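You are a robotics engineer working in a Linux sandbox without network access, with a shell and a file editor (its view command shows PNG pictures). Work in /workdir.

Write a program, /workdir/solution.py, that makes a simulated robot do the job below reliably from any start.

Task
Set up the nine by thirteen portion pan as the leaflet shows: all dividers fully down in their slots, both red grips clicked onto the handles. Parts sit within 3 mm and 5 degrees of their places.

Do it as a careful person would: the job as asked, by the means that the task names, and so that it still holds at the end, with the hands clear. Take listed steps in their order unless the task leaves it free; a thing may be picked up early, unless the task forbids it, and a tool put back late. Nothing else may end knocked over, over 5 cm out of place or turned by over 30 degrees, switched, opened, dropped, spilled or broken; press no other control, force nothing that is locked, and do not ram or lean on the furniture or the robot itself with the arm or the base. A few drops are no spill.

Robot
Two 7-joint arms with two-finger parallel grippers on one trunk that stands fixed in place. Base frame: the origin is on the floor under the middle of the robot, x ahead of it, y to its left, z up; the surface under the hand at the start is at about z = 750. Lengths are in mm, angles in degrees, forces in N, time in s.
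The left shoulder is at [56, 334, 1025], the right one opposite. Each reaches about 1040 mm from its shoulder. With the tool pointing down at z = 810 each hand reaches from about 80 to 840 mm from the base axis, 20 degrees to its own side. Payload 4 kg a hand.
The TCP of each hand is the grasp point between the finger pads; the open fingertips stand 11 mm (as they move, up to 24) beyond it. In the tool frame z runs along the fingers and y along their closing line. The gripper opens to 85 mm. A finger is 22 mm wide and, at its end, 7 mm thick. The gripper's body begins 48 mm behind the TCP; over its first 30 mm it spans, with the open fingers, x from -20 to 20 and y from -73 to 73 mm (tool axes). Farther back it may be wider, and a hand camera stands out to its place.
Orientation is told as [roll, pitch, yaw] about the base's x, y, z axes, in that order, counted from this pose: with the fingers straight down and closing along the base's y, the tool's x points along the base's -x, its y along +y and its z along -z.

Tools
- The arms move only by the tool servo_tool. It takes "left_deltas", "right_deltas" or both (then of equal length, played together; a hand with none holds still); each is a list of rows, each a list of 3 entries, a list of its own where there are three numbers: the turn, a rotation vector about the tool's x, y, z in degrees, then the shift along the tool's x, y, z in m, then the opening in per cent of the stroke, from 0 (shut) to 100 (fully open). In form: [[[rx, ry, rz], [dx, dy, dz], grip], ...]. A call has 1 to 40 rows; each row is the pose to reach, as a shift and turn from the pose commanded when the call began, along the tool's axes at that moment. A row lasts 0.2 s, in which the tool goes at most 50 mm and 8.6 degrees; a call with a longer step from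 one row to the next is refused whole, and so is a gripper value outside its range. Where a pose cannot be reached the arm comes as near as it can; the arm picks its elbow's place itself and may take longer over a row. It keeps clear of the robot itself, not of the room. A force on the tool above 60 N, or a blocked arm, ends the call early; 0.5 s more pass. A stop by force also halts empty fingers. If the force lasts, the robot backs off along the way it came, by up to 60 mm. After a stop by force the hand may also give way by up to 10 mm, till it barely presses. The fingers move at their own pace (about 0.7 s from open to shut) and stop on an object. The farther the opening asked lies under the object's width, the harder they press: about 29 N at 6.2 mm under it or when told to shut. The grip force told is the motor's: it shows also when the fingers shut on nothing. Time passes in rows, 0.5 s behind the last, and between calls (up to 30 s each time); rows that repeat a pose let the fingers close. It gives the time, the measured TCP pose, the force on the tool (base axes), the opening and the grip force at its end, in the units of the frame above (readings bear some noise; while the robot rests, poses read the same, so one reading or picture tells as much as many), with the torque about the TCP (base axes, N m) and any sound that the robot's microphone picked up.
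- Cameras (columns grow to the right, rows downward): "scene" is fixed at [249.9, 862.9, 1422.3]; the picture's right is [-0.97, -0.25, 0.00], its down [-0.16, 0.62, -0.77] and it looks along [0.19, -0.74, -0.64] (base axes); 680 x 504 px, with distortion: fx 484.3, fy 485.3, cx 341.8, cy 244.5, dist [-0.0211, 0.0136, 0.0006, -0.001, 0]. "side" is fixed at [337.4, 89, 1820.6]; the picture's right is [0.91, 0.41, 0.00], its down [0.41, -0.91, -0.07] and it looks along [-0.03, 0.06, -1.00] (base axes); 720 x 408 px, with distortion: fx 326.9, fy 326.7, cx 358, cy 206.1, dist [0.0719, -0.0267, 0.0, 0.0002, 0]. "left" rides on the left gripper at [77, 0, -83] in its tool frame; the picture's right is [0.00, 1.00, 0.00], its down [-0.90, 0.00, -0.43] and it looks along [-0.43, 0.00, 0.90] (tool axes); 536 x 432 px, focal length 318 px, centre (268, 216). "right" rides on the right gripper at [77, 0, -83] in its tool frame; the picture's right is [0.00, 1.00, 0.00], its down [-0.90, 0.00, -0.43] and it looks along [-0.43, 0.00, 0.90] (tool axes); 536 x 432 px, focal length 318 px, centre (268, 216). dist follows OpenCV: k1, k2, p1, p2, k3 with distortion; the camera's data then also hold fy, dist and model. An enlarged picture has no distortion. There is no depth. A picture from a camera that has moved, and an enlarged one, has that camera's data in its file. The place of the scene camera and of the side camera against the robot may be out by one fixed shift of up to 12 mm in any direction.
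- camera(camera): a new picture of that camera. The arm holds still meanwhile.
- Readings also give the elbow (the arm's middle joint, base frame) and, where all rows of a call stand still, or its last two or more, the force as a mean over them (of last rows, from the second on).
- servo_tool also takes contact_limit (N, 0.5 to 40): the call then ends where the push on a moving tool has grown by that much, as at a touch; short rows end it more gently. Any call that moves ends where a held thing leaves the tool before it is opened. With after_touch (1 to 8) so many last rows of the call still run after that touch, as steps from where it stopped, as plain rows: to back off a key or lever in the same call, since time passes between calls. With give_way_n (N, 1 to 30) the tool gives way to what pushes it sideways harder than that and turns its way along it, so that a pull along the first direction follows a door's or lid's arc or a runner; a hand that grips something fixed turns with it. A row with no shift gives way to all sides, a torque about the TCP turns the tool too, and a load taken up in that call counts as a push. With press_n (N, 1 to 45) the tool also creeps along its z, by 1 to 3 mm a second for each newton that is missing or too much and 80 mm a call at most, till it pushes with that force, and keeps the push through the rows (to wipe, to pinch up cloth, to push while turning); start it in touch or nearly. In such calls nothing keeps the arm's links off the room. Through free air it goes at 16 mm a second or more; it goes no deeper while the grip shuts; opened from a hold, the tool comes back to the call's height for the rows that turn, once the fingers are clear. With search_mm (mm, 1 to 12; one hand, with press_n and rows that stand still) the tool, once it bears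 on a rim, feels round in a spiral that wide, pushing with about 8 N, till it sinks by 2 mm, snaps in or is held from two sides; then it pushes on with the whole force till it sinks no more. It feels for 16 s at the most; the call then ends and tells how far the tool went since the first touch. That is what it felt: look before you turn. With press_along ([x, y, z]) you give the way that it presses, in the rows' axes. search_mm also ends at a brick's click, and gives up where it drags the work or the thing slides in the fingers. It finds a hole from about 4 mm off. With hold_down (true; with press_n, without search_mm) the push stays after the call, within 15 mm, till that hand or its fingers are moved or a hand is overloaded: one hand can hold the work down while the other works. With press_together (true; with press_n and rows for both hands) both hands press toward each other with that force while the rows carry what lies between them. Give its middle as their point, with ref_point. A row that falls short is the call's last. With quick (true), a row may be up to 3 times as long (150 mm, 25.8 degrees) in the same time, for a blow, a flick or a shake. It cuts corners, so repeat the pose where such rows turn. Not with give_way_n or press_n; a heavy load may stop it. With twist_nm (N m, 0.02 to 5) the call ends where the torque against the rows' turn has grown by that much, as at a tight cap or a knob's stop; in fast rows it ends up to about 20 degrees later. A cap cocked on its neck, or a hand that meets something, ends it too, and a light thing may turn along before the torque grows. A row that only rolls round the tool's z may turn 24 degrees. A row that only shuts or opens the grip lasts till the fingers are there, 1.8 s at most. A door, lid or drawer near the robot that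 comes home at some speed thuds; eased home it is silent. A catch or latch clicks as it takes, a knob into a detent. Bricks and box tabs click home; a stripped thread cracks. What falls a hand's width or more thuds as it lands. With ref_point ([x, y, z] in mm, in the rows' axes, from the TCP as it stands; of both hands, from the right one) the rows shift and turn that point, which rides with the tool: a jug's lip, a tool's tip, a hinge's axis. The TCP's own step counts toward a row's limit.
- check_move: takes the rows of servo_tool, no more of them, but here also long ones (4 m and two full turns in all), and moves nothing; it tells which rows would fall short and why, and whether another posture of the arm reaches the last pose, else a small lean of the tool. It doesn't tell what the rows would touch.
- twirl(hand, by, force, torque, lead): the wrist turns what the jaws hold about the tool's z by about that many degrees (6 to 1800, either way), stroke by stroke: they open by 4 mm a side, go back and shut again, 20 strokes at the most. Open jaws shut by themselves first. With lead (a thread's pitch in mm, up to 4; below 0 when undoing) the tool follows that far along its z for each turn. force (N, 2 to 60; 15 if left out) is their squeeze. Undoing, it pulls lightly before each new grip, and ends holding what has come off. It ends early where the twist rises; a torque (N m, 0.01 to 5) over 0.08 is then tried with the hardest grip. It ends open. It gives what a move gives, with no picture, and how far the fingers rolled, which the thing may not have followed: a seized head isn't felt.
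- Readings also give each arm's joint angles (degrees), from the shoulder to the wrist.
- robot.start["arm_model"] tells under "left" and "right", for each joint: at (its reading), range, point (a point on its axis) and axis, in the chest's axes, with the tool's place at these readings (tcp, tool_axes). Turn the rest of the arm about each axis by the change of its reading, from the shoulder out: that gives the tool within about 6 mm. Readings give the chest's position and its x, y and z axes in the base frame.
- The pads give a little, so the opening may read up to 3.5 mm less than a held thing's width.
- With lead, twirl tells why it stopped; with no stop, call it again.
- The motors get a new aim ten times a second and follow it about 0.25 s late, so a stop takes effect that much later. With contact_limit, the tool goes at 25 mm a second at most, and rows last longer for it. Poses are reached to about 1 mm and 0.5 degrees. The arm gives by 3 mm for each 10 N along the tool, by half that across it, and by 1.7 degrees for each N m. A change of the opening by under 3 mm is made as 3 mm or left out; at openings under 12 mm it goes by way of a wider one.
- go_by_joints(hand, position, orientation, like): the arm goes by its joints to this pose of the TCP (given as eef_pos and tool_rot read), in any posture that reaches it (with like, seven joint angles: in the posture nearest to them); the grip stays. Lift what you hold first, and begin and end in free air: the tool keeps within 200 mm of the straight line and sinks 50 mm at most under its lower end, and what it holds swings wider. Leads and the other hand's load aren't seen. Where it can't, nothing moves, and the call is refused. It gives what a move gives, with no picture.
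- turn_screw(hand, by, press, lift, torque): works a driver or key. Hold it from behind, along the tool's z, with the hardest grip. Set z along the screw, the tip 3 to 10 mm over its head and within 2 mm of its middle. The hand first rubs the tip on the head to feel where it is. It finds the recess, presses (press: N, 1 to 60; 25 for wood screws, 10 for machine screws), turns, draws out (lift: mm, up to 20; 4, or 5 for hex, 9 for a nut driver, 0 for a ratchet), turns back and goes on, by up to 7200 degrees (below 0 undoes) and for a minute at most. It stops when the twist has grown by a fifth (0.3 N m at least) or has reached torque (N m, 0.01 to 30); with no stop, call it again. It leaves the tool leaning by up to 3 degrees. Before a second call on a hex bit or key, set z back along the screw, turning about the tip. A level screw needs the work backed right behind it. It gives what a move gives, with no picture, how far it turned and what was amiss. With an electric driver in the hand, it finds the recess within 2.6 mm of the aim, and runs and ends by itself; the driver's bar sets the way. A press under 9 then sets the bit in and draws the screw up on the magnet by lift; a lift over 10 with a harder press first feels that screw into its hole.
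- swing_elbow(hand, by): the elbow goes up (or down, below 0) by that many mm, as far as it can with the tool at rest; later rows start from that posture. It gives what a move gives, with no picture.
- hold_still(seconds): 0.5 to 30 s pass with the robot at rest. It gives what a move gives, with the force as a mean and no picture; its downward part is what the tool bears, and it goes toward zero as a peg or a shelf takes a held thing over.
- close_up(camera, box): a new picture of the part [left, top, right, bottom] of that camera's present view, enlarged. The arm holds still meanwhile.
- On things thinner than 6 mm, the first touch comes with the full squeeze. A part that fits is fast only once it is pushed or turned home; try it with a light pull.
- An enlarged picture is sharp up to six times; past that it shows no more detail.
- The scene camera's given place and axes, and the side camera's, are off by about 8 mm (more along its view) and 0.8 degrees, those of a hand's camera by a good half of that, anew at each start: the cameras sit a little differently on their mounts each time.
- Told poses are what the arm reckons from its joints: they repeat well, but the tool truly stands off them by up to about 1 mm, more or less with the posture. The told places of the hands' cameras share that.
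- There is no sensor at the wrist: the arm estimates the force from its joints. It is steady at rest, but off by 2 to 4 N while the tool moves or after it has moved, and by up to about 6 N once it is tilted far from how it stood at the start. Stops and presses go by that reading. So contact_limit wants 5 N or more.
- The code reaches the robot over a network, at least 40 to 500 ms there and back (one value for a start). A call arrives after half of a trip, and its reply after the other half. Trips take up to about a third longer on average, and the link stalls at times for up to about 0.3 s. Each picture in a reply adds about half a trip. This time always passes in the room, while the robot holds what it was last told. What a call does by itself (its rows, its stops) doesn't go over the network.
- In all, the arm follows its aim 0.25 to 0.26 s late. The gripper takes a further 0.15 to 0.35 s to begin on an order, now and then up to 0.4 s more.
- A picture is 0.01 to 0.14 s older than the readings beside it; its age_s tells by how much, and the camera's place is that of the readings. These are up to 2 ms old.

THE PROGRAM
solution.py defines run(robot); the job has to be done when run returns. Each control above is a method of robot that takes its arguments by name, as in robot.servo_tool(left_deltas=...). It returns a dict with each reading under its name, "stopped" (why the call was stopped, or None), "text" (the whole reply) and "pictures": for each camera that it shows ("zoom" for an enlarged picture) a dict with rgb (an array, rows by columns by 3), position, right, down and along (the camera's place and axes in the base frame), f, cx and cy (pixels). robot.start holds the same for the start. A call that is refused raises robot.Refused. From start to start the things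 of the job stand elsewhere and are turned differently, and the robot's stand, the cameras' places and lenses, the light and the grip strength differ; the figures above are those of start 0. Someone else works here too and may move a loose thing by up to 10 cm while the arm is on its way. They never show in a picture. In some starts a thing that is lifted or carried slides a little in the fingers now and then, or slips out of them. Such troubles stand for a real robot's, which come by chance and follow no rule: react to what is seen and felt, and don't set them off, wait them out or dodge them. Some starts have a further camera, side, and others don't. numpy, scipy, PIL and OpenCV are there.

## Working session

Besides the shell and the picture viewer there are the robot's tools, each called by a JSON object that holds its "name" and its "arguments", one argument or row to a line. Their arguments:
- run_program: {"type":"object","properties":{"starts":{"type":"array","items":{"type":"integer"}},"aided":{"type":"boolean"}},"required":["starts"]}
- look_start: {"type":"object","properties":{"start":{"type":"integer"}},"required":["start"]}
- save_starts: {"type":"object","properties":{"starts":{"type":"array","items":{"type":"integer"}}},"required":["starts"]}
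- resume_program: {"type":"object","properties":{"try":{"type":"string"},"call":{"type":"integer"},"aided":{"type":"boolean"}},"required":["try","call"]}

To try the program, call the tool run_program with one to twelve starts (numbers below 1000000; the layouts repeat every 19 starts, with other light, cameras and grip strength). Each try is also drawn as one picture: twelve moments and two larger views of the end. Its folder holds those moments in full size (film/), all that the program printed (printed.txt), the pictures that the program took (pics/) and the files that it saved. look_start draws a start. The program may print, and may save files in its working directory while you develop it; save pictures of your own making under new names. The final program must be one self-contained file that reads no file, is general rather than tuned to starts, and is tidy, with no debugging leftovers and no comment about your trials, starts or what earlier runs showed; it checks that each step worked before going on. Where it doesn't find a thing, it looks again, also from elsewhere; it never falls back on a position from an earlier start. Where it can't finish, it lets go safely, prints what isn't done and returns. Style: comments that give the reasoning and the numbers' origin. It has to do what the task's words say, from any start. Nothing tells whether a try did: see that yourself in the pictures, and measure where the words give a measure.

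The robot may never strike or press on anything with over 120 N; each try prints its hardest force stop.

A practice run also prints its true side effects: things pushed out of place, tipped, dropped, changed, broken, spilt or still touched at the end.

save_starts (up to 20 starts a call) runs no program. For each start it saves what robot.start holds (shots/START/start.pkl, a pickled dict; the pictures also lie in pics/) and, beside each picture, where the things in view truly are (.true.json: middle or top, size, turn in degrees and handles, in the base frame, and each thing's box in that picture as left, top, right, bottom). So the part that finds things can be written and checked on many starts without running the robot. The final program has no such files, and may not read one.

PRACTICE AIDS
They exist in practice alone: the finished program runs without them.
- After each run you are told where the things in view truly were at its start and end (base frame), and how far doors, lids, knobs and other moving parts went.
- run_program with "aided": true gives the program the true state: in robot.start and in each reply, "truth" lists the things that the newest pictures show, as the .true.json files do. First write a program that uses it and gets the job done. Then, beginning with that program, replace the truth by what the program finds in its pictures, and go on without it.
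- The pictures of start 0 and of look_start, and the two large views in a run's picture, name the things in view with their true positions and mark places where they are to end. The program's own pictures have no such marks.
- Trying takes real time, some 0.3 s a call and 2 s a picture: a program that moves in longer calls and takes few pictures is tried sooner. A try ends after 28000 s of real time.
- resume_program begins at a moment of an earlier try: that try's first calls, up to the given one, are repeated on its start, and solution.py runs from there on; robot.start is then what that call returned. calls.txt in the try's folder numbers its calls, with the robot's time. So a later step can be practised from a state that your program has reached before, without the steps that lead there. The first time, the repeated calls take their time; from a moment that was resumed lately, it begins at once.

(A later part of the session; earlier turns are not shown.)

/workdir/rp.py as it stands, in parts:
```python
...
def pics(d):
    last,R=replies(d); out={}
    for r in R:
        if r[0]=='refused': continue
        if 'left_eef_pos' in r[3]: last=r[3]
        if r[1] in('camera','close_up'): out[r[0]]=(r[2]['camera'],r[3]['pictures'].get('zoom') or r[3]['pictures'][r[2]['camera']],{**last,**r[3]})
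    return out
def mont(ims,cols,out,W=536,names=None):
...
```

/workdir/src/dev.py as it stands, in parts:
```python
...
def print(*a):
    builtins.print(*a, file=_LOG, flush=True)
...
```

{"name": "run_program", "arguments": {
  "starts": [4,7,9,10],
  "aided": true
}}

```text
start 4: the program ran to its end; ended at 3400 s after 1420 calls; force stops 0; side effects: none; picture: runs/011_start4/film.png
truly, at the start (base frame, mm): portion pan middle [599.0, -41.0, 789.0], turned -90.0 degrees; long divider middle [550.0, 292.0, 793.0], turned 0.0 degrees; long divider middle [550.0, 252.0, 793.0], turned 0.0 degrees; long divider middle [549.0, 212.0, 793.0], turned 0.0 degrees; short divider middle [491.0, -291.0, 793.0], turned 0.0 degrees; short divider middle [491.0, -321.0, 793.0], turned 0.0 degrees; short divider middle [491.0, -351.0, 793.0], turned 0.0 degrees; short divider middle [491.0, -381.0, 793.0], turned 0.0 degrees; short divider middle [491.0, -411.0, 793.0], turned 0.0 degrees; short divider middle [491.0, -441.0, 793.0], turned 0.0 degrees; silicone grip middle [397.0, 99.0, 771.0], turned -16.0 degrees; silicone grip middle [448.0, -135.0, 771.0], turned 13.0 degrees; short divider holder middle [491.0, -366.0, 773.0], turned -90.0 degrees; long divider holder middle [550.0, 252.0, 773.0], turned -90.0 degrees; beech pastry board middle [549.0, -63.0, 756.0], turned -90.0 degrees
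truly, at the end (base frame, mm): portion pan middle [599.0, -41.0, 789.0], turned -90.0 degrees; long divider middle [542.0, -41.0, 789.0], turned -90.0 degrees; long divider middle [599.0, -41.0, 789.0], turned 90.0 degrees; long divider middle [657.0, -41.0, 789.0], turned -90.0 degrees; short divider middle [587.0, -55.0, 825.0], turned 126.0 degrees; short divider middle [599.0, 31.0, 821.0], turned 0.0 degrees; short divider middle [600.0, -18.0, 789.0], turned 0.0 degrees; short divider middle [600.0, -65.0, 789.0], turned 0.0 degrees; short divider middle [574.0, -61.0, 820.0], turned -46.0 degrees; short divider middle [599.0, 76.0, 789.0], turned 0.0 degrees; silicone grip middle [397.0, 99.0, 771.0], turned -16.0 degrees; silicone grip middle [448.0, -135.0, 771.0], turned 13.0 degrees; short divider holder middle [494.0, -416.0, 773.0], turned -88.0 degrees; long divider holder middle [549.0, 253.0, 773.0], turned -90.0 degrees
ort divider slipped out of the right hand; trying again
a short divider slipped out of the right hand; trying again
the fingers missed the short divider; trying again
the short divider was not seen in the right hand; trying again
the short divider was not seen in the right hand; trying again
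the short divider was not seen in the right hand; trying again
go_by_joints was refused: it found no way there; nothing moved; trying again
the fingers met something on their way to the short divider; trying again
the fingers met something on their way to the short divider; trying again
the fingers met something on their way to the short divider; trying again
the fingers missed the short divider; trying again
a short divider slipped out of the right hand; trying again
Stopped, as the fingers met something on their way to the short divider. Not in place: 0 x long divider, 2 x short divider, 2 x grip.

start 7: the program ran to its end; ended at 1243 s after 605 calls; force stops 0; side effects: none; picture: runs/011_start7/film.png
truly, at the start (base frame, mm): portion pan middle [498.0, 48.0, 789.0], turned -89.0 degrees; long divider middle [443.0, 380.0, 793.0], turned 1.0 degrees; long divider middle [444.0, 340.0, 793.0], turned 1.0 degrees; long divider middle [444.0, 300.0, 793.0], turned 1.0 degrees; short divider middle [393.0, -204.0, 793.0], turned 1.0 degrees; short divider middle [393.0, -234.0, 793.0], turned 1.0 degrees; short divider middle [393.0, -264.0, 793.0], turned 1.0 degrees; short divider middle [394.0, -294.0, 793.0], turned 1.0 degrees; short divider middle [394.0, -324.0, 793.0], turned 1.0 degrees; short divider middle [395.0, -354.0, 793.0], turned 1.0 degrees; silicone grip middle [275.0, 124.0, 771.0], turned 1.0 degrees; silicone grip middle [294.0, -141.0, 771.0], turned -128.0 degrees; short divider holder middle [394.0, -279.0, 773.0], turned -89.0 degrees; long divider holder middle [444.0, 340.0, 773.0], turned -89.0 degrees; beech pastry board middle [448.0, 25.0, 756.0], turned -89.0 degrees; pan leaflet middle [787.0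, 37.0, 883.0], turned -92.0 degrees
truly, at the end (base frame, mm): portion pan middle [498.0, 47.0, 789.0], turned -89.0 degrees; long divider middle [441.0, 47.0, 789.0], turned -89.0 degrees; long divider middle [498.0, 47.0, 789.0], turned -89.0 degrees; long divider middle [555.0, 48.0, 789.0], turned -89.0 degrees; short divider middle [497.0, 165.0, 789.0], turned 1.0 degrees; short divider middle [497.0, 118.0, 789.0], turned 1.0 degrees; short divider middle [498.0, 71.0, 789.0], turned 1.0 degrees; short divider middle [498.0, 24.0, 789.0], turned 1.0 degrees; short divider middle [500.0, -23.0, 789.0], turned 1.0 degrees; short divider middle [500.0, -71.0, 789.0], turned 1.0 degrees; silicone grip middle [495.0, 247.0, 812.0], turned 91.0 degrees; silicone grip middle [501.0, -153.0, 812.0], turned -89.0 degrees; long divider holder middle [445.0, 340.0, 773.0], turned -90.0 degrees; short divider holder middle [394.0, -279.0, 773.0], turned -89.0 degrees; plastic measure middle [510.0, -684.0, 753.0], turned 178.0 degrees; plastic measure middle [690.0, -660.0, 752.0], turned 10.0 degrees
a long divider slipped out of the left hand; trying again
a short divider slipped out of the right hand; trying again
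a short divider slipped out of the right hand; trying again
a grip slipped out of the right hand; trying again
All nine dividers are down in their slots and both grips have clicked on.

start 9: the program ran to its end; ended at 1865 s after 851 calls; force stops 0; side effects: none; picture: runs/011_start9/film.png
truly, at the start (base frame, mm): portion pan middle [595.0, 93.0, 789.0], turned -90.0 degrees; long divider middle [545.0, 426.0, 793.0], turned 0.0 degrees; long divider middle [545.0, 386.0, 793.0], turned 0.0 degrees; long divider middle [545.0, 346.0, 793.0], turned 0.0 degrees; short divider middle [487.0, -157.0, 793.0], turned 0.0 degrees; short divider middle [487.0, -187.0, 793.0], turned 0.0 degrees; short divider middle [487.0, -217.0, 793.0], turned 0.0 degrees; short divider middle [487.0, -247.0, 793.0], turned 0.0 degrees; short divider middle [487.0, -277.0, 793.0], turned 0.0 degrees; short divider middle [487.0, -307.0, 793.0], turned 0.0 degrees; silicone grip middle [399.0, 112.0, 771.0], turned 48.0 degrees; silicone grip middle [404.0, -81.0, 771.0], turned 88.0 degrees; long divider holder middle [545.0, 386.0, 773.0], turned -90.0 degrees; beech pastry board middle [545.0, 71.0, 756.0], turned -90.0 degrees; short divider holder middle [487.0, -232.0, 773.0], turned -90.0 degrees
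truly, at the end (base frame, mm): portion pan middle [594.0, 94.0, 789.0], turned -90.0 degrees; long divider middle [536.0, 94.0, 789.0], turned -90.0 degrees; long divider middle [594.0, 94.0, 789.0], turned -90.0 degrees; long divider middle [651.0, 94.0, 789.0], turned -90.0 degrees; short divider middle [594.0, 212.0, 789.0], turned 0.0 degrees; short divider middle [594.0, 164.0, 789.0], turned 0.0 degrees; short divider middle [594.0, 117.0, 789.0], turned 0.0 degrees; short divider middle [594.0, 71.0, 789.0], turned 0.0 degrees; short divider middle [593.0, 23.0, 789.0], turned 0.0 degrees; short divider middle [594.0, -24.0, 789.0], turned 0.0 degrees; silicone grip middle [594.0, 294.0, 812.0], turned 90.0 degrees; silicone grip middle [593.0, -106.0, 812.0], turned 90.0 degrees; long divider holder middle [545.0, 387.0, 773.0], turned -90.0 degrees; short divider holder middle [488.0, -235.0, 773.0], turned -90.0 degrees; plastic measure middle [610.0, -634.0, 753.0], turned 178.0 degrees
der; trying again
the fingers missed the long divider; trying again
a long divider slipped out of the left hand; trying again
the long divider is caught under something; trying again
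a short divider slipped out of the right hand; trying again
the fingers met something on their way to the short divider; trying again
the fingers met something on their way to the short divider; trying again
the fingers met something on their way to the short divider; trying again
the short divider was not seen in the right hand; trying again
the short divider was not seen in the right hand; trying again
the short divider was not seen in the left hand; trying again
the short divider was not seen in the left hand; trying again
a short divider slipped out of the right hand; trying again
a grip slipped out of the right hand; trying again
All nine dividers are down in their slots and both grips have clicked on.

start 10: the program ran to its end; ended at 2984 s after 1211 calls; force stops 0; side effects: none; picture: runs/011_start10/film.png
truly, at the start (base frame, mm): portion pan middle [502.0, 185.0, 789.0], turned -90.0 degrees; long divider middle [450.0, 517.0, 793.0], turned 0.0 degrees; long divider middle [450.0, 477.0, 793.0], turned 0.0 degrees; long divider middle [450.0, 437.0, 793.0], turned 0.0 degrees; short divider middle [395.0, -66.0, 793.0], turned 0.0 degrees; short divider middle [395.0, -96.0, 793.0], turned 0.0 degrees; short divider middle [395.0, -126.0, 793.0], turned 0.0 degrees; short divider middle [395.0, -156.0, 793.0], turned 0.0 degrees; short divider middle [395.0, -186.0, 793.0], turned 0.0 degrees; short divider middle [396.0, -216.0, 793.0], turned 0.0 degrees; silicone grip middle [306.0, 319.0, 771.0], turned 73.0 degrees; silicone grip middle [311.0, 119.0, 771.0], turned -79.0 degrees; short divider holder middle [395.0, -141.0, 773.0], turned -90.0 degrees; long divider holder middle [450.0, 477.0, 773.0], turned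 -90.0 degrees; beech pastry board middle [452.0, 162.0, 756.0], turned -90.0 degrees; pan leaflet middle [790.0, 163.0, 883.0], turned -98.0 degrees
truly, at the end (base frame, mm): portion pan middle [502.0, 180.0, 789.0], turned -90.0 degrees; long divider middle [445.0, 180.0, 789.0], turned -90.0 degrees; long divider middle [502.0, 180.0, 789.0], turned -90.0 degrees; long divider middle [559.0, 180.0, 789.0], turned 90.0 degrees; short divider middle [478.0, 177.0, 767.0], turned 90.0 degrees; short divider middle [394.0, -101.0, 793.0], turned 0.0 degrees; short divider middle [394.0, -131.0, 793.0], turned 0.0 degrees; short divider middle [394.0, -161.0, 793.0], turned 0.0 degrees; short divider middle [395.0, -191.0, 793.0], turned 0.0 degrees; short divider middle [395.0, -221.0, 793.0], turned 0.0 degrees; silicone grip middle [307.0, 315.0, 771.0], turned 73.0 degrees; silicone grip middle [311.0, 115.0, 771.0], turned -80.0 degrees; long divider holder middle [451.0, 474.0, 773.0], turned -90.0 degrees; plastic measure middle [510.0, -534.0, 753.0], turned 178.0 degrees; plastic measure middle [690.0, -511.0, 752.0], turned 10.0 degrees; plastic measure middle [670.0, -642.0, 753.0], turned -5.0 degrees
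 out of the left hand; trying again
a long divider slipped out of the left hand; trying again
a long divider slipped out of the left hand; trying again
a short divider slipped out of the left hand; trying again
the short divider was not seen in the right hand; trying again
go_by_joints was refused: it found no way there; nothing moved; trying again
the short divider was not found; trying again
the short divider was not found; trying again
the fingers missed the short divider; trying again
the fingers missed the short divider; trying again
the short divider can't be taken where it lies; trying again
the short divider can't be taken where it lies; trying again
the short divider can't be taken where it lies; trying again
the short divider can't be taken where it lies; trying again
Stopped, as the fingers missed the short divider. Not in place: 0 x long divider, 6 x short divider, 2 x grip.
```

```bash
cd /workdir; cat > key.sh <<'E'
#!/bin/bash
# key.sh run [from] [to]: key lines, each with the last call number before it
awk '/^   #/{n=$1} /^(SEEN|PICK|DRAG|HELD|PASS|FORCED|CAUGHT|Trace|Stopped|clicks)|again|Error/{print n, $0}' runs/$1/log.txt | sed -E "s/ divider//; s/'//g; s/; trying again/ !!/; s/ +/ /g; s/\[ /[/g; s/ \]/]/g; s/: / /g; s/,//g" | grep -v -E "PICK (long|short) .* 793.0\] .roll 0" | sed -n "${2:-1},${3:-200}p" | cut -c1-130
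E
chmod +x key.sh; ./key.sh 011_start4
```

```text
#37 PICK long left [548.9 211.6 793.] {roll 0 along -14 lean 5 depth 25 skew 0}
#72 PICK long left [548.7 251.8 793.] {roll 0 along 0 lean 0 depth 25 skew 0}
#78 FORCED DROP row 3 of 17
#79 a long slipped out of the left hand !!
#93 SEEN long [-51.5 215.4 4.] x [-1. 0. 0.] z [-0. -1. -0.2] 0.76 err [0 0 -1] tilt 100
#93 DRAG left [49.2 -27.3 -4.9] 30 [-96. 0.8 0.]
#110 SEEN long [-87.7 209.6 0.4] x [-1. 0.1 -0.] z [-0.1 -1. 0.] 0.74 err [0 0 -1] tilt 90
#110 DRAG left [24.5 -27.7 0.5] 30 [-47.8 4.1 0.]
#129 SEEN long [-109. 210.6 0.6] x [1. -0.1 0.] z [-0.1 -1. 0.] 0.75 err [0 0 0] tilt 90
#129 PICK long left [490.8 170. 762.6] {roll -90 along -50 lean 24 depth 2 skew 0}
#136 a long slipped out of the left hand !!
#150 SEEN long [-82.5 224.2 10.9] x [-1. 0.1 0.] z [-0.1 -0.9 -0.5] 0.65 err [-1 0 -2] tilt 121
#150 PICK long left [517.2 183.4 772.9] {roll 180 along 94 lean 0 depth 15 skew -45}
#166 HELD [-0.3 -1.2 -0.] [-1. -0. -0.] 0.84 err [0 0 0] tilt 90
#166 PASS right {roll 0 along 0 lean 10 depth 25 skew 15}
#202 PICK long left [549.1 292.9 793.] {roll 0 along 0 lean 0 depth 25 skew 0}
#218 CAUGHT True -1.541555609067212
#227 CAUGHT True -1.4815003468866221
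#236 CAUGHT False 0.043359716667325444
#245 CAUGHT True 2.715519207351553
#271 PICK short right [490.2 -290.6 793.] {roll 0 along -21 lean 0 depth 25 skew 0}
#279 FORCED DROP row 0 of 15
#280 a short slipped out of the right hand !!
#294 SEEN short [-95.8 -224.3 12.2] x [1. 0. -0.] z [0. -0.9 0.5] 0.72 err [0 1 -1] tilt 59
#294 PICK short right [503.9 -265.1 774.2] {roll -90 along -36 lean 24 depth 2 skew 15}
#302 the fingers missed the short !!
#314 SEEN short [-95.1 -219.2 5.9] x [1. 0. -0.] z [0. -1. 0.2] 0.81 err [-1 1 0] tilt 78
#314 PICK short right [504.1 -260.2 767.9] {roll -90 along -50 lean 0 depth 2 skew 0}
#323 the fingers missed the short !!
#335 SEEN short [-95. -230.2 5.7] x [-1. -0. 0.] z [0. -1. 0.2] 0.82 err [0 1 0] tilt 78
#335 PICK short right [504.8 -271.3 767.7] {roll 90 along 26 lean 24 depth 2 skew 0}
#343 the fingers missed the short !!
#356 SEEN short [-94.6 -229.7 6.] x [-1. -0. 0.] z [0. -1. 0.2] 0.81 err [0 1 0] tilt 78
#356 PICK short right [505. -270.9 768.] {roll 90 along 50 lean 0 depth 2 skew 0}
#364 the fingers missed the short !!
#376 SEEN short [-94.8 -240.2 5.9] x [-1. -0. 0.] z [0. -1. 0.2] 0.8 err [0 0 0] tilt 78
#376 PICK short right [505. -281.6 767.9] {roll 90 along 26 lean 12 depth 2 skew 0}
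#385 the fingers missed the short !!
#397 SEEN short [-93.2 -247.7 5.6] x [1. 0. -0.] z [0. -1. 0.2] 0.8 err [-1 1 0] tilt 78
#397 DRAG right [-0. 27.1 5.9] 30 [-24.8 13. 0.]
#416 SEEN short [-95.4 -246.8 5.9] x [-1. -0. -0.] z [0. -1. 0.2] 0.8 err [-1 0 0] tilt 78
#416 DRAG right [-0. -27.1 5.6] 30 [-21.3 11.1 0.]
#436 SEEN short [-96.1 -246.1 5.7] x [1. 0. 0.] z [0. -1. 0.2] 0.81 err [-1 1 0] tilt 79
#436 DRAG right [0. 27.1 5.7] 30 [-21.3 11.1 0.]
#455 SEEN short [-96.8 -245.9 6.] x [-1. -0. -0.] z [0. -1. 0.2] 0.81 err [0 1 0] tilt 79
#455 DRAG right [-0. -27.2 5.5] 30 [-21.3 11.1 0.]
#475 SEEN short [-100.8 -245.9 5.7] x [1. 0. 0.] z [0. -1. 0.2] 0.8 err [0 1 1] tilt 79
#475 DRAG right [0.1 27.2 5.4] 30 [-21.3 11.1 0.]
#493 SEEN short [-102.9 -245.9 5.7] x [1. 0. 0.] z [0. -1. 0.2] 0.81 err [0 1 1] tilt 79
#493 DRAG right [0. 27.2 5.5] 30 [-17.7 9.3 0.]
#501 the short cant be got into the open !!
#513 SEEN short [-103.9 -245.3 5.6] x [1. 0. 0.] z [0. -1. 0.2] 0.81 err [0 1 1] tilt 79
#513 DRAG right [0.1 27.2 5.4] 30 [-17.7 9.3 0.]
#532 SEEN short [-104.2 -244.9 5.7] x [1. 0. 0.] z [0. -1. 0.2] 0.81 err [-1 0 1] tilt 79
#532 DRAG right [0.1 27.2 5.3] 30 [-17.7 9.3 0.]
#551 SEEN short [-104.5 -244.6 5.9] x [1. 0. 0.] z [0. -1. 0.2] 0.81 err [0 0 1] tilt 79
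#551 DRAG right [0. 27.2 5.4] 30 [-17.7 9.3 0.]
#570 SEEN short [-105.2 -244.3 5.5] x [-1. -0. 0.] z [0. -1. 0.2] 0.81 err [-1 1 1] tilt 79
#570 DRAG right [0. -27.2 5.3] 30 [-17.7 9.2 0.]
#589 SEEN short [-105.4 -243.7 5.5] x [1. 0. 0.] z [0. -1. 0.2] 0.81 err [-1 1 1] tilt 79
#603 SEEN short [-103.2 -245.6 4.1] x [1. 0. 0.] z [0. -1. 0.2] 0.77 err [-1 0 -1] tilt 79
#603 DRAG right [0.3 27.1 5.5] 30 [3.4 2.1 0.]
#608 the short cant be got into the open !!
#622 SEEN short [-105.1 -243.5 5.6] x [1. 0. 0.] z [0. -1. 0.2] 0.81 err [-1 0 1] tilt 79
#622 DRAG right [0. 27.2 5.2] 30 [-14.2 7.4 0.]
#641 SEEN short [-105.2 -243.7 5.6] x [1. 0. -0.] z [0. -1. 0.2] 0.81 err [0 1 1] tilt 79
#641 PICK short right [494.1 -284.5 767.6] {roll -90 along 12 lean -12 depth 2 skew 0}
#649 the fingers missed the short !!
#661 SEEN short [-105.3 -244.5 5.5] x [1. 0. -0.] z [0. -1. 0.2] 0.81 err [-1 0 1] tilt 79
#661 DRAG right [-0. 27.2 5.2] 30 [-17.7 9.2 0.]
#681 SEEN short [-105.9 -244. 5.4] x [1. 0. -0.] z [0. -1. 0.2] 0.82 err [0 1 0] tilt 79
#681 DRAG right [-0. 27.2 5.2] 30 [-14.2 7.4 0.]
#700 SEEN short [-106. -243.8 5.4] x [-1. -0. 0.] z [0. -1. 0.2] 0.81 err [0 0 0] tilt 79
#715 SEEN short [-104.2 -245.1 4.3] x [1. 0. 0.] z [0. -1. 0.2] 0.78 err [0 -1 -1] tilt 79
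#715 DRAG right [0.2 27.2 5.4] 30 [-17.7 9.4 0.]
#733 SEEN short [-106.5 -243.1 5.4] x [1. 0. 0.] z [0. -1. 0.2] 0.81 err [-1 1 0] tilt 79
#733 DRAG right [0. 27.2 5.3] 30 [-14.2 7.4 0.]
#752 SEEN short [-106.5 -243.1 5.4] x [-1. -0. 0.] z [0. -1. 0.2] 0.81 err [0 1 0] tilt 79
#752 the short cant be got into the open !!
#767 SEEN short [-106.7 -243.1 5.5] x [-1. -0. 0.] z [0. -1. 0.2] 0.81 err [0 1 0] tilt 79
#780 SEEN short [-104.6 -244.1 5.] x [-1. -0. -0.] z [0. -1. 0.2] 0.81 err [0 0 0] tilt 79
#780 DRAG right [-0.1 -27.1 5.7] 30 [-14.1 7.5 0.]
#799 SEEN short [-106.8 -242.8 5.5] x [1. 0. 0.] z [0. -1. 0.2] 0.81 err [0 0 1] tilt 80
#799 PICK short right [492.6 -283.8 767.5] {roll -90 along 18 lean 0 depth 2 skew 0}
#807 a short slipped out of the right hand !!
#821 SEEN short [-103.7 -435.1 28.2] x [-1. -0. -0.] z [0. -0.1 1.] 0.59 err [0 1 -3] tilt 5
#834 SEEN short [-104.9 -436.7 29.] x [-1. -0. -0.] z [0. -0. 1.] 0.6 err [-1 -1 -2] tilt 5
#834 PICK short right [495.3 -477.8 791.] {roll 0 along 21 lean 0 depth 25 skew 0}
#881 PICK short right [491.5 -360.7 793.] {roll 0 along 21 lean 0 depth 25 skew 0}
#924 PICK short right [491.9 -390.3 793.] {roll 0 along 21 lean 0 depth 25 skew 0}
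#967 PICK short right [494. -424.9 793.] {roll 0 along 21 lean 0 depth 25 skew 0}
#1014 PICK short right [495.1 -460.4 793.] {roll 0 along 21 lean 0 depth 25 skew 0}
#1020 FORCED DROP row 1 of 14
#1021 a short slipped out of the right hand !!
#1035 SEEN short [-87.2 -347.8 23.3] x [-1. -0.1 -0.] z [-0.1 1. -0.] 0.88 err [0 0 0] tilt 90
#1035 PICK short right [512.7 -388.9 785.3] {roll -90 along 0 lean -12 depth 11 skew 0}
#1052 HELD [-22.4 -15.2 15.8] [-48.5 3.2 -0.6] 0.43 err [22 24 0] tilt 44
#1052 PASS left {roll 0 along 80 lean 10 depth 25 skew 4}
#1061 the fingers missed the short !!
#1077 HELD [106.4 172.7 -157.3] [-100.2 -1.4 0.3] 0.71 err [-2 1 3] tilt 90
#1077 the short was not seen in the right hand !!
#1094 SEEN short [-17.8 -23.5 53.8] x [-1. -0.2 0.] z [-0.2 1. 0.] 0.89 err [0 1 1] tilt 90
#1094 PICK short right [581.6 -64.1 815.8] {roll -90 along 6 lean 24 depth 11 skew 0}
#1110 HELD [197.4 13.5 -165.7] [-128.6 12.9 -34.2] 0.67 err [-1 0 1] tilt 90
#1110 the short was not seen in the right hand !!
#1125 HELD [195.4 14.1 -165.5] [-128.7 13.2 -32.5] 0.67 err [-1 1 2] tilt 90
#1125 the short was not seen in the right hand !!
#1133 go_by_joints was refused it found no way there; nothing moved !!
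#1146 SEEN short [-13.5 -7.7 62.5] x [-0.6 0.8 0.1] z [0.8 0.5 0.2] 0.83 err [0 0 0] tilt 76
#1159 SEEN short [-13.3 -8. 61.1] x [-0.6 0.8 0.1] z [0.8 0.5 0.2] 0.79 err [-1 0 -1] tilt 76
#1159 PICK short left [585.5 -49.2 823.1] {roll 0 along 28.6 lean 20 depth 15 skew -30}
#1164 the fingers met something on their way to the short !!
#1176 SEEN short [-19.5 -10.9 60.9] x [0.6 -0.8 -0.1] z [0.8 0.6 0.2] 0.84 err [-1 1 0] tilt 78
#1189 SEEN short [-19.2 -11.6 59.5] x [0.6 -0.8 -0.1] z [0.8 0.6 0.2] 0.8 err [0 0 -1] tilt 78
#1189 PICK short left [579.7 -52.6 821.5] {roll 0 along -36 lean 20 depth 15 skew 30}
#1194 the fingers met something on their way to the short !!
#1207 SEEN short [-23. -13.6 59.9] x [0.7 -0.7 -0.1] z [0.7 0.6 0.2] 0.83 err [-1 0 0] tilt 78
#1220 SEEN short [-22.3 -14.2 59.] x [-0.7 0.7 0.1] z [0.7 0.6 0.2] 0.8 err [0 0 -1] tilt 78
#1220 PICK short left [576.5 -55.2 821.] {roll 0 along 80 lean 10 depth 15 skew -30}
#1225 the fingers met something on their way to the short !!
#1237 SEEN short [-106.2 -257.2 2.9] x [-1. -0. 0.] z [0. -1. 0.] 0.73 err [1 1 2] tilt 90
#1249 SEEN short [-107.3 -257.4 1.2] x [-1. -0. -0.] z [0. -1. 0.] 0.83 err [0 0 0] tilt 90
#1249 DRAG right [34. -29.8 -16.4] 30 [-27.2 44.3 0.]
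#1268 SEEN short [-129.3 -220.4 1.3] x [1. -0. 0.] z [-0. -1. 0.] 0.83 err [-1 0 0] tilt 90
#1268 PICK short right [470.4 -261.7 763.3] {roll -90 along -50 lean 12 depth 2 skew 0}
#1277 the fingers missed the short !!
#1292 SEEN short [-129.3 -213.1 0.9] x [-1. -0. 0.] z [0. -1. 0.] 0.82 err [0 1 0] tilt 90
#1292 PICK short right [470.6 -254.3 762.9] {roll 90 along 6 lean 12 depth 2 skew 0}
#1302 a short slipped out of the right hand !!
#1316 SEEN short [-231. -63. 20.6] x [0. -1. -0.] z [0. 0. -1.] 0.36 err [-208 -46 -38] tilt 77
#1326 SEEN short [-10. -11.1 64.8] x [-0.6 0.8 0.1] z [0.8 0.5 0.2] 0.57 err [0 1 1] tilt 78
#1335 SEEN short [-276.5 467.6 -16.6] x [0. -1. 0.] z [1. 0. 0.1] 0.41 err [-278 350 -44] tilt 0
#1346 SEEN short [-252.9 -124.9 11.3] x [0. -1. 0.] z [0.1 0. 1.] 0.41 err [-230 -108 -48] tilt 77
#1357 SEEN short [-229. 209. 23.9] x [0. -1. 0.] z [0. 0. 1.] 0.41 err [-230 91 -3] tilt 0
#1369 SEEN short [-9.7 -11.2 64.2] x [-0.6 0.8 0.1] z [0.8 0.5 0.2] 0.53 err [0 1 0] tilt 78
#1380 SEEN short [-9.5 -11.7 64.] x [-0.6 0.8 0.1] z [0.8 0.5 0.2] 0.52 err [0 0 0] tilt 78
#1392 SEEN short [14.8 374.4 -1.9] x [-1. 0. 0.] z [-0. -1. 0.] 0.41 err [16 257 -29] tilt 0
#1401 SEEN short [-224.7 -104.6 22.] x [-0. -1. 0.] z [-0.1 -0. -1.] 0.42 err [-202 -86 -37] tilt 77
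#1411 SEEN short [-376.6 259.7 11.3] x [-0. -1. -0.] z [-0.1 -0. 1.] 0.38 err [-376 144 -16] tilt 0
#1411 PICK short left [589.1 -52.4 826.2] {roll 0 along 21 lean 25 depth 15 skew -30}
#1417 Stopped as the fingers met something on their way to the short. Not in place 0 x long divider 2 x short divider 2 x grip.
```

```bash
cd /workdir; cat > ln.sh <<'E'
#!/bin/bash
# ln.sh run first last : log lines between two call numbers
awk -v a=$2 -v b=$3 '/^   #/{n=substr($1,2)+0} n>=a&&n<=b' runs/$1/log.txt | sed -E 's/the force on the tool changed by as much as.*/contact/; s/; the commanded pose is now.*//; s/ q \[[^]]*\]//; s/ +/ /g; s/\[ /[/g; s/\{.contact_limit.: ([0-9]+)\}/cl\1/; s/ se / /' | cut -c1-${4:-150}
E
chmod +x ln.sh; ./ln.sh 011_start4 315 323; ./ln.sh 011_start4 336 343;  ./ln.sh 011_start4 94 98 260; ./ln.sh 011_start4 130 136 220; ./ln.sh 011_start4 800 808 220
```

```text
 #315 676s r [451.3 -451.5 1059.5] [0 0 180] F [1 -1 0] w 85.2 
 #316 683s r go [450.9 -451.5 1060. ] [0 0 -180] F [2 -1 0] w 85.2 
 #317 687s r [454.6 -245.8 841.9] [12 0 -180] F [1 -1 -1] w 56.4 
 #318 camera right 
last look [0. -0. 0.1] 0.85 [0.9]
 #319 688s r [454.5 -253.7 805.7] [12 0 -180] F [1 0 0] w 56.4 
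 #320 692s r [454.9 -257.2 788. ] [12 0 -180] F [-1 -2 2] w 56.4 cl7 ["stopped in row 12 (right hand): contact
 #321 693s r [455.2 -254. 789.2] [12 0 -180] F [-1 -1 1] w 0.0 {'press_n': 5} ['stopped in row 1 (right hand): the held thing left the tool
 #322 695s r [455.4 -254.3 789.5] [12 0 -180] F [-1 -2 2] w 55.5 
 #323 696s r [455.5 -243.7 838.9] [12 0 -180] F [1 -1 1] w 55.5 
the fingers missed the short divider; trying again
 #336 724s r [451.8 -452.1 1059.5] [0 0 -180] F [0 1 1] w 85.2 
 #337 728s r [447.8 -258.4 839.8] [13 23 -174] F [1 -2 1] w 56.4 
 #338 camera right 
last look [-0.1 -0. -0.3] 0.86 [0.9]
 #339 730s r [463.2 -265.3 806.4] [13 23 -174] F [1 0 1] w 56.4 
 #340 732s r [471.2 -268.1 790.9] [13 23 -174] F [0 -1 2] w 56.4 cl7 ["stopped in row 11 (right hand): contact
 #341 736s r [471.6 -267.5 794.3] [13 24 -174] F [2 0 6] w 0.0 {'press_n': 5} 
 #342 738s r [471.6 -267.2 794.2] [13 23 -174] F [1 -2 2] w 56.4 
 #343 739s r [450. -259.4 837.2] [13 23 -174] F [1 0 1] w 56.4 
the fingers missed the short divider; trying again
 #94 217s l [498.9 174.6 853.3] [0 0 90] F [0 0 -1] w 30.3 
 #95 218s l [499.4 174.6 813.2] [0 0 90] F [1 0 0] w 30.3 
 #96 222s l [499.2 174.6 793.1] [0 0 90] F [0 -1 1] w 30.3 cl6 ["stopped in row 13 (left hand): contact
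 #97 227s l [403.8 175.6 787.8] [0 0 90] F [0 0 0] w 30.3 {'press_n': 8} 
 #98 228s l [402.6 175.5 847.7] [0 0 90] F [0 0 0] w 30.3 
 #130 314s l [451.4 450.3 1058.4] [0 0 -180] F [-1 0 -1] w 85.2 
 #131 318s l [409.5 178. 834.4] [1 24 176] F [0 0 -2] w 56.4 
 #132 camera left 
last look [-0.6 0.1 0.3] 0.84 [0.9]
 #133 320s l [423.5 175.6 800.9] [1 24 176] F [0 1 -2] w 56.4 
 #134 323s l [432.3 174.8 785.1] [1 24 176] F [1 1 0] w 56.4 cl7 ["stopped in row 11 (left hand): contact
 #135 326s l [430.7 175.7 786.8] [1 24 176] F [0 1 3] w 45.6 {'press_n': 5} 
 #136 330s l [460.2 202.9 828.2] [1 24 176] F [0 0 -2] w 31.2 cl20 ['stopped in row 7 (left hand): the held thing left the tool
a long divider slipped out of the left hand; trying again
 #800 2030s r [452. -450.8 1060.6] [0 0 -180] F [1 -1 0] w 85.2 
 #801 2036s r go [450.5 -451.3 1059.8] [0 0 -180] F [3 0 1] w 85.2 
 #802 2040s r [510. -270.3 841.5] [11 0 -177] F [2 -2 2] w 56.4 
 #803 camera right 
last look [-0.2 -0. 0.2] 0.84 [0.8]
 #804 2042s r [510.5 -277.5 805.3] [11 0 -177] F [0 0 2] w 56.4 
 #805 2045s r [511.8 -280.7 787. ] [10 0 -177] F [0 -2 8] w 56.7 cl7 
 #806 2046s r [511.9 -278.3 788.2] [10 0 -177] F [-2 4 9] w 45.3 
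 #807 2048s r [510.8 -280.7 799.1] [10 0 -177] F [1 0 2] w 34.5 cl20 ['stopped in row 2 (right hand): the held thing left the tool
a short divider slipped out of the right hand; trying again
 #808 2050s r [510.8 -281. 799.2] [11 0 -178] F [2 0 1] w 56.4 
```

```bash
cd /workdir; python rp.py 3 560 011_start4:316,317,318,319,320,321 2>/dev/null || python - <<'E'
from rp import *
P=pics('011_start4'); ns=[n for n in P if 305<n<345 or 128<n<137 or 799<n<808]; print(ns)
sel=[min(P,key=lambda n:abs(n-k)) for k in (312,317,338,132,802,397)]
mont([P[n][1]['rgb'][...,::-1] for n in sel],3,'v/a.png',560,sel)
E
```

```text
[129, 132, 306, 308, 310, 312, 314, 318, 325, 327, 329, 331, 333, 335, 338, 803]
```

View /workdir/v/a.png

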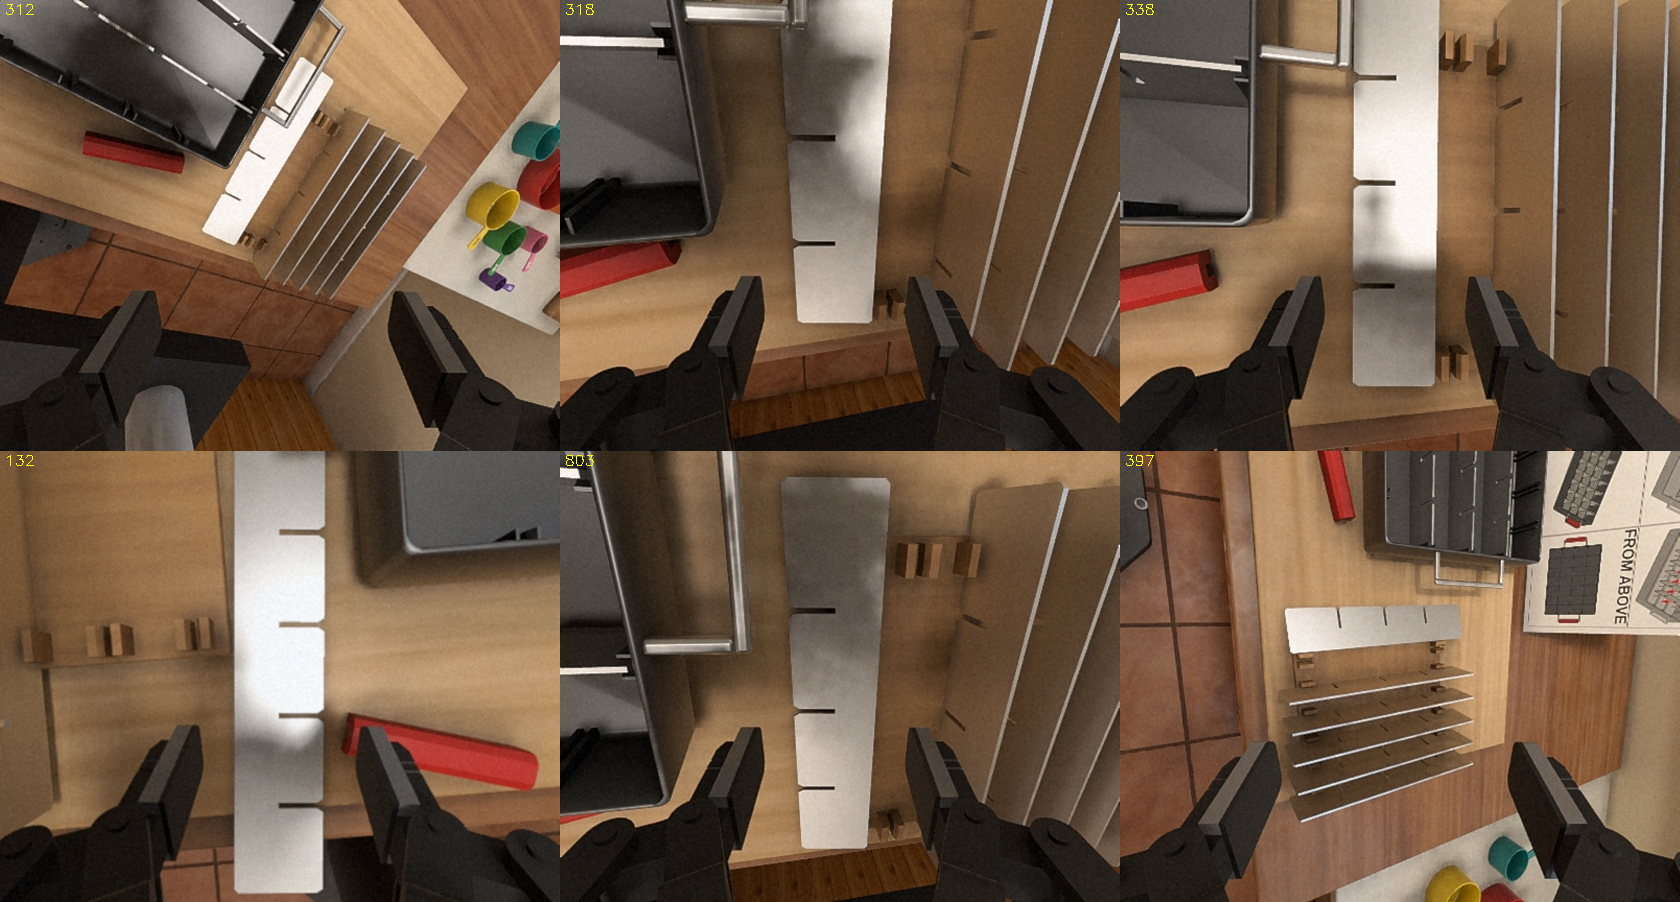

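```bash
cd /workdir; sed -i 's/grep -v -E "PICK (long|short) .* 793.0\\] .roll 0"/grep -v -E "PICK (long|short) .* 79[23].[0-9]?\\] .roll 0"/' key.sh; sed -i 's/| sed -n/| sed -E "s,\\.[0-9]?( |\\]|$),\\1,g3" | sed -n/; s/ | sed -E "s,[^"]*" | sed -n/ | sed -n/' key.sh; cat key.sh | tail -1 | cut -c1-60; ./key.sh 011_start7;  ./key.sh 011_start9
```

```text
awk '/^   #/{n=$1} /^(SEEN|PICK|DRAG|HELD|PASS|FORCED|CAUGHT
#113 FORCED DROP row 1 of 17
#114 a long slipped out of the left hand !!
#130 SEEN long [-52.9 284.3 21.1] x [1. -0.2 0.] z [-0.2 -0.8 0.6] 0.64 err [0 0 -1] tilt 55
#130 PICK long left [441.8 330.7 783.1] {roll 0 along 0 lean 0 depth 15 skew -30}
#218 FORCED DROP row 0 of 14
#219 a short slipped out of the right hand !!
#235 SEEN short [-101.3 -254.9 25.9] x [-1. -0. 0.] z [-0. 0.7 0.7] 0.56 err [0 0 1] tilt 44
#247 SEEN short [-98.4 -247.5 19.5] x [1. 0. 0.] z [0. -0.4 -0.9] 0.52 err [3 8 -6] tilt 44
#257 SEEN short [-101.3 -255. 26.1] x [-1. -0. 0.] z [-0. 0.7 0.7] 0.59 err [0 0 1] tilt 44
#268 SEEN short [-115.2 373.9 -0.8] x [-1. -0. -0.] z [-0. 1. -0.] 0.42 err [-121 254 -28] tilt 0
#279 SEEN short [-101.1 -255.6 25.4] x [-1. -0. -0.] z [-0. 0.7 0.7] 0.61 err [0 0 0] tilt 44
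#290 SEEN short [-103.1 -253.3 27.8] x [1. 0. -0.] z [-0. 0.7 0.7] 0.5 err [-2 2 3] tilt 44
#301 SEEN short [-101.2 -255.6 25.2] x [-1. -0. -0.] z [-0. 0.7 0.7] 0.59 err [0 0 0] tilt 44
#301 PICK short right [400. -210.2 787.4] {roll 0 along -21 lean 0 depth 25 skew -15}
#377 FORCED DROP row 7 of 13
#378 a short slipped out of the right hand !!
#394 SEEN short [-30. -94.3 54.3] x [1. 0. -0.] z [-0. 1. 0.] 0.86 err [-1 0 1] tilt 90
#394 PICK short right [468.2 -47.5 816.3] {roll 90 along 0 lean 12 depth 11 skew 0}
#410 HELD [-0.2 1.2 -1.7] [-0.8 0.8 0.2] 0.74 err [0 -1 -1] tilt 30
#410 PASS left {roll 0 along 36 lean 0 depth 25 skew 0}
#532 SEEN grip [-206.2 -185. 10.6] x [-0.8 0.6 0.] z [0. -0. 1.] 0.69 err [0 0 2] tilt 0
#532 PICK grip right [293.7 -141.3 772.6] {roll 0 along 0 lean 0 depth 16.5 skew 0}
#537 FORCED DROP row 5 of 7
#538 a grip slipped out of the right hand !!
#550 SEEN grip [-206.9 -186.3 10.2] x [-0.8 0.6 0.] z [0. -0. 1.] 0.77 err [1 0 1] tilt 0
#550 PICK grip right [293.6 -142.3 772.2] {roll 0 along 0 lean 0 depth 16.5 skew 0}
#562 clicks 1 -2.638497834582836
#571 SEEN grip [0.3 -200.1 49.3] x [-1. -0. 0.] z [0. -0. 1.] 0.77 err [0 0 -1] tilt 0
#582 SEEN grip [-222.4 78.8 8.2] x [0. -1. -0.] z [0. -0. 1.] 0.95 err [0 -1 -1] tilt 0
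#582 PICK grip left [274.6 123.2 770.2] {roll 0 along 0 lean 0 depth 16.5 skew 0}
#595 clicks 1 -1.4064188436456107
#604 SEEN grip [0.1 199.4 48.8] x [-1. -0. -0.] z [-0. -0. 1.] 0.86 err [1 -1 -1] tilt 0
#42 FORCED DROP row 2 of 17
#43 a long slipped out of the left hand !!
#57 SEEN long [-42.4 227.9 12.4] x [1. -0. 0.] z [0. 0.9 0.5] 0.76 err [0 0 -1] tilt 59
#57 DRAG left [0. -23.9 14.1] 30 [-92. 0.3 0.]
#75 SEEN long [-127.8 227.1 11.6] x [-1. 0. -0.] z [0. 0.9 0.5] 0.73 err [-1 0 0] tilt 60
#75 PICK long left [466.5 320.9 773.6] {roll 0 along 94 lean 25 depth 15 skew -15}
#119 the other arm is in the way of the right one !!
#132 HELD [0. -0.7 1.3] [-0.9 0.2 0.1] 0.61 err [-1 1 0] tilt 0
#135 the other arm is in the way of the right one !!
#153 SEEN long [-17.6 2.2 4.9] x [0.3 1. -0.] z [-1. 0.3 0.] 0.79 err [-1 1 0] tilt 90
#153 PICK long left [576.5 95.8 766.9] {roll 90 along 0 lean 0 depth 2 skew 0}
#160 the fingers missed the long !!
#172 SEEN long [-18.7 1.9 4.4] x [0.3 1. -0.] z [-1. 0.3 0.] 0.79 err [-1 0 -1] tilt 90
#172 PICK long left [574.7 95.9 766.4] {roll 90 along 0 lean 0 depth 2 skew 0}
#180 the fingers missed the long !!
#192 SEEN long [-19. 2.2 4.5] x [0.3 1. -0.] z [-1. 0.3 0.] 0.79 err [-1 1 -1] tilt 90
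#192 PICK long left [573. 96.7 766.5] {roll 90 along 0 lean -12 depth 2 skew 0}
#200 a long slipped out of the left hand !!
#214 SEEN long [-33.8 -47.9 54.5] x [-0.5 0.8 -0.] z [-0.8 -0.5 -0.] 0.86 err [-1 0 0] tilt 90
#214 PICK long left [557.9 46.3 816.5] {roll 0 along -14 lean 0 depth 25 skew 45}
#222 the long is caught under something !!
#234 SEEN long [-18.6 -44.8 32.1] x [-0.5 0.9 -0.2] z [-0.9 -0.5 0.1] 0.8 err [-1 1 -1] tilt 86
#234 PICK long left [573. 49.7 794.1] {roll 0 along -47 lean -10 depth 15 skew 45}
#418 FORCED DROP row 3 of 13
#419 a short slipped out of the right hand !!
#433 SEEN short [-67.1 -205.3 1.3] x [1. 0.1 0.] z [-0.1 1. 0.] 0.8 err [-2 1 0] tilt 90
#433 DRAG right [-34. -27.7 0.9] 30 [-127.7 -9. 0.]
#451 SEEN short [-185. -212.8 0.7] x [1. 0.1 0.] z [-0.1 1. 0.] 0.85 err [-1 0 0] tilt 90
#451 PICK short right [406.6 -118.6 762.7] {roll 90 along -50 lean 0 depth 2 skew 0}
#457 the fingers met something on their way to the short !!
#469 SEEN short [-185. -212.7 0.9] x [1. 0.1 0.] z [-0.1 1. 0.] 0.85 err [-1 1 0] tilt 90
#469 PICK short right [406.5 -118.4 762.9] {roll 90 along -50 lean -12 depth 2 skew 0}
#475 the fingers met something on their way to the short !!
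#487 SEEN short [-184.9 -212.8 1.4] x [1. 0.1 0.] z [-0.1 1. 0.] 0.85 err [-1 1 0] tilt 90
#487 PICK short right [406.6 -118.4 763.4] {roll 90 along -50 lean 12 depth 2 skew 0}
#494 the fingers met something on their way to the short !!
#506 SEEN short [-185.1 -213. 0.9] x [1. 0.1 -0.] z [-0.1 1. 0.] 0.85 err [-2 1 0] tilt 90
#506 PICK short right [406.4 -118.5 762.9] {roll 90 along -50 lean -12 depth 2 skew 0}
#525 HELD [-200.9 134.2 29.2] [15.3 73. -55.3] 0.43 err [-231 25 -23] tilt 0
#525 the short was not seen in the right hand !!
#540 HELD [29.3 266.4 38.4] [-53.5 -125.6 30.] 0.37 err [151 133 -19] tilt 0
#540 the short was not seen in the right hand !!
#559 SEEN short [9. 13. 52.4] x [0.9 -0.5 0.] z [0.5 0.9 0.] 0.88 err [-1 0 -1] tilt 88
#559 PICK short left [600.9 107.2 814.4] {roll 90 along 0 lean -12 depth 2 skew 0}
#576 HELD [-222.1 20.7 -159.7] [-87.3 26.1 6.7] 0.43 err [218 -103 -16] tilt 0
#576 the short was not seen in the left hand !!
#592 HELD [-239.2 -17.4 -155.6] [-95.7 27.3 1.8] 0.44 err [222 -122 -17] tilt 0
#592 the short was not seen in the left hand !!
#610 SEEN short [3.8 -0.6 50.5] x [-0.2 1. -0.] z [1. 0.2 0.] 0.86 err [-1 0 -1] tilt 90
#610 PICK short left [595.5 93.8 812.5] {roll -90 along -6 lean -12 depth 11 skew 0}
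#646 HELD [-2.1 0.4 0.9] [2.3 0.5 -0.] 0.79 err [-2 1 1] tilt 76
#646 PASS right {roll 0 along 36 lean 0 depth 25 skew -15}
#723 FORCED DROP row 2 of 6
#724 a short slipped out of the right hand !!
#738 SEEN short [-104.9 -405. 29.8] x [1. -0. 0.] z [-0. -0.1 1.] 0.56 err [-2 0 -1] tilt 6
#738 PICK short right [486.1 -310.9 791.8] {roll 0 along 21 lean 0 depth 25 skew 0}
#778 SEEN grip [-186. -171.7 8.3] x [-1. 0.1 0.] z [0. -0. 1.] 0.8 err [-1 0 -1] tilt 0
#778 PICK grip right [405.5 -77.8 770.3] {roll 0 along 0 lean 0 depth 16.5 skew 0}
#784 FORCED DROP row 0 of 9
#785 a grip slipped out of the right hand !!
#797 SEEN grip [-154. -178.6 8.2] x [-1. 0. -0.] z [-0. 0. 1.] 0.8 err [-1 0 -1] tilt 0
#797 PICK grip right [438. -84.6 770.2] {roll 0 along 0 lean 0 depth 16.5 skew 0}
#809 clicks 1 -1.1169898582375026
#818 SEEN grip [-0.3 -199.6 48.3] x [-1. 0. 0.] z [0. 0. 1.] 0.93 err [-1 0 -2] tilt 0
#828 SEEN grip [-194.5 17.7 8.4] x [-0.7 0.7 0.] z [0. 0. 1.] 0.86 err [-1 1 -1] tilt 0
#828 PICK grip left [397.7 112.7 770.4] {roll 0 along 0 lean 0 depth 16.5 skew 0}
#840 clicks 1 -2.1091441641605115
#849 SEEN grip [0.6 199.8 47.9] x [-1. 0. -0.] z [-0. 0. 1.] 0.87 err [-1 0 -2] tilt 0
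```

```bash
cd /workdir; ./key.sh 011_start10 | grep -v SEEN | head -60; ./ln.sh 011_start4 880 1010 | grep -E "PRESS|seat|watch|entry" | head -30
```

```text
#46 FORCED DROP row 13 of 17
#47 a long slipped out of the left hand !!
#62 PICK long left [549.3 222.4 794.4] {roll 90 along 0 lean 0 depth 11 skew 0}
#87 HELD [0.8 0.7 -1.7] [-1.8 -0.7 0.6] 0.65 err [1 1 -1] tilt 60
#87 PASS right {roll 0 along -47 lean 5 depth 25 skew 15}
#136 a long slipped out of the left hand !!
#152 PICK long left [457.8 421.2 791.3] {roll 0 along 0 lean 0 depth 25 skew 0}
#193 a long slipped out of the left hand !!
#210 PICK long left [452.5 491.7 784.7] {roll 0 along -125 lean 0 depth 15 skew 30}
#250 FORCED DROP row 1 of 15
#251 a short slipped out of the left hand !!
#280 PICK short right [398.7 -9.2 796.6] {roll 90 along -36 lean 0 depth 11 skew 0}
#298 HELD [197. 23.9 -147.7] [-29.6 -72.7 37.7] 0.43 err [199 -84 -121] tilt 46
#298 the short was not seen in the right hand !!
#300 go_by_joints was refused it found no way there; nothing moved !!
#319 DRAG left [-0.1 27.6 2.8] 30 [0.5 -64. 0.]
#418 the short was not found !!
#510 the short was not found !!
#612 PICK short left [516. 558.8 761.4] {roll -90 along -50 lean 0 depth 2 skew 0}
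#621 the fingers missed the short !!
#712 PICK short left [516.1 558.7 761.5] {roll -90 along -50 lean 12 depth 2 skew 0}
#720 the fingers missed the short !!
#799 the short cant be taken where it lies !!
#826 DRAG left [0. 27.1 5.8] 30 [0.3 -64. 0.]
#935 the short cant be taken where it lies !!
#960 DRAG left [0. 27. 6.1] 30 [0.2 -52. 0.]
#1044 the short cant be taken where it lies !!
#1070 DRAG left [-0.1 27. 6.2] 30 [0.2 -52. 0.]
#1100 the short cant be taken where it lies !!
#1202 PICK short left [395.1 -172.3 823.3] {roll 0 along 21 lean 0 depth 15 skew -30}
#1209 Stopped as the fingers missed the short. Not in place 0 x long divider 6 x short divider 2 x grip.
watch [-0.2 0.6 -0.4] [-0. -0. -0.2] 0.53 rim [0.7 0.6]
watch [0.1 0.5 0.3] [-0. -0.1 -0.2] 0.54 rim [0.6 0.5]
entry error [-0.3 0.1 -0.6] [0.3 -0.2 0. ]
watch [0. 0.8 0.4] [-0.1 0.2 -0.2] 0.54 rim [0.6 0.7]
seat -0.09370405490301437
PRESS right -86.5 -0.6
PRESS right 86.5 -0.6
watch [-0.4 1.3 5.2] [0.1 -0.2 -0. ] 0.46 rim [0.2 0.3]
watch [0.5 0.5 -0.2] [0.1 -0.1 -0. ] 0.46 rim [0.1 0.2]
entry error [0.2 -0.4 -0.8] [0.2 -0.3 0.2]
watch [0.3 0.3 0.1] [0. 0.1 -0.3] 0.5 rim [0.1 0.2]
seat -0.08194272707055461
PRESS right -86.5 -0.2
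PRESS right 86.5 -0.2
watch [0.1 0.9 0.7] [-0. 0.2 -0.3] 0.5 rim [0.3 0.3]
watch [0.2 1.3 0.8] [0. -0.4 -0. ] 0.4 rim [0.2 0.3]
entry error [0.7 0. -0.3] [-0.1 -0.5 0.2]
watch [-0.4 0.8 -1.2] [0. 0. -0.] 0.41 rim [0.1 0.3]
entry error [-0.5 -0.4 -1.1] [-0.2 0. 0.2]
watch [0.3 0.7 -0. ] [0.3 0.2 -0.4] 0.42 rim [0.2 0.4]
seat -0.2086412981831245
PRESS right -86.5 -0.1
PRESS right 86.5 -0.3
```

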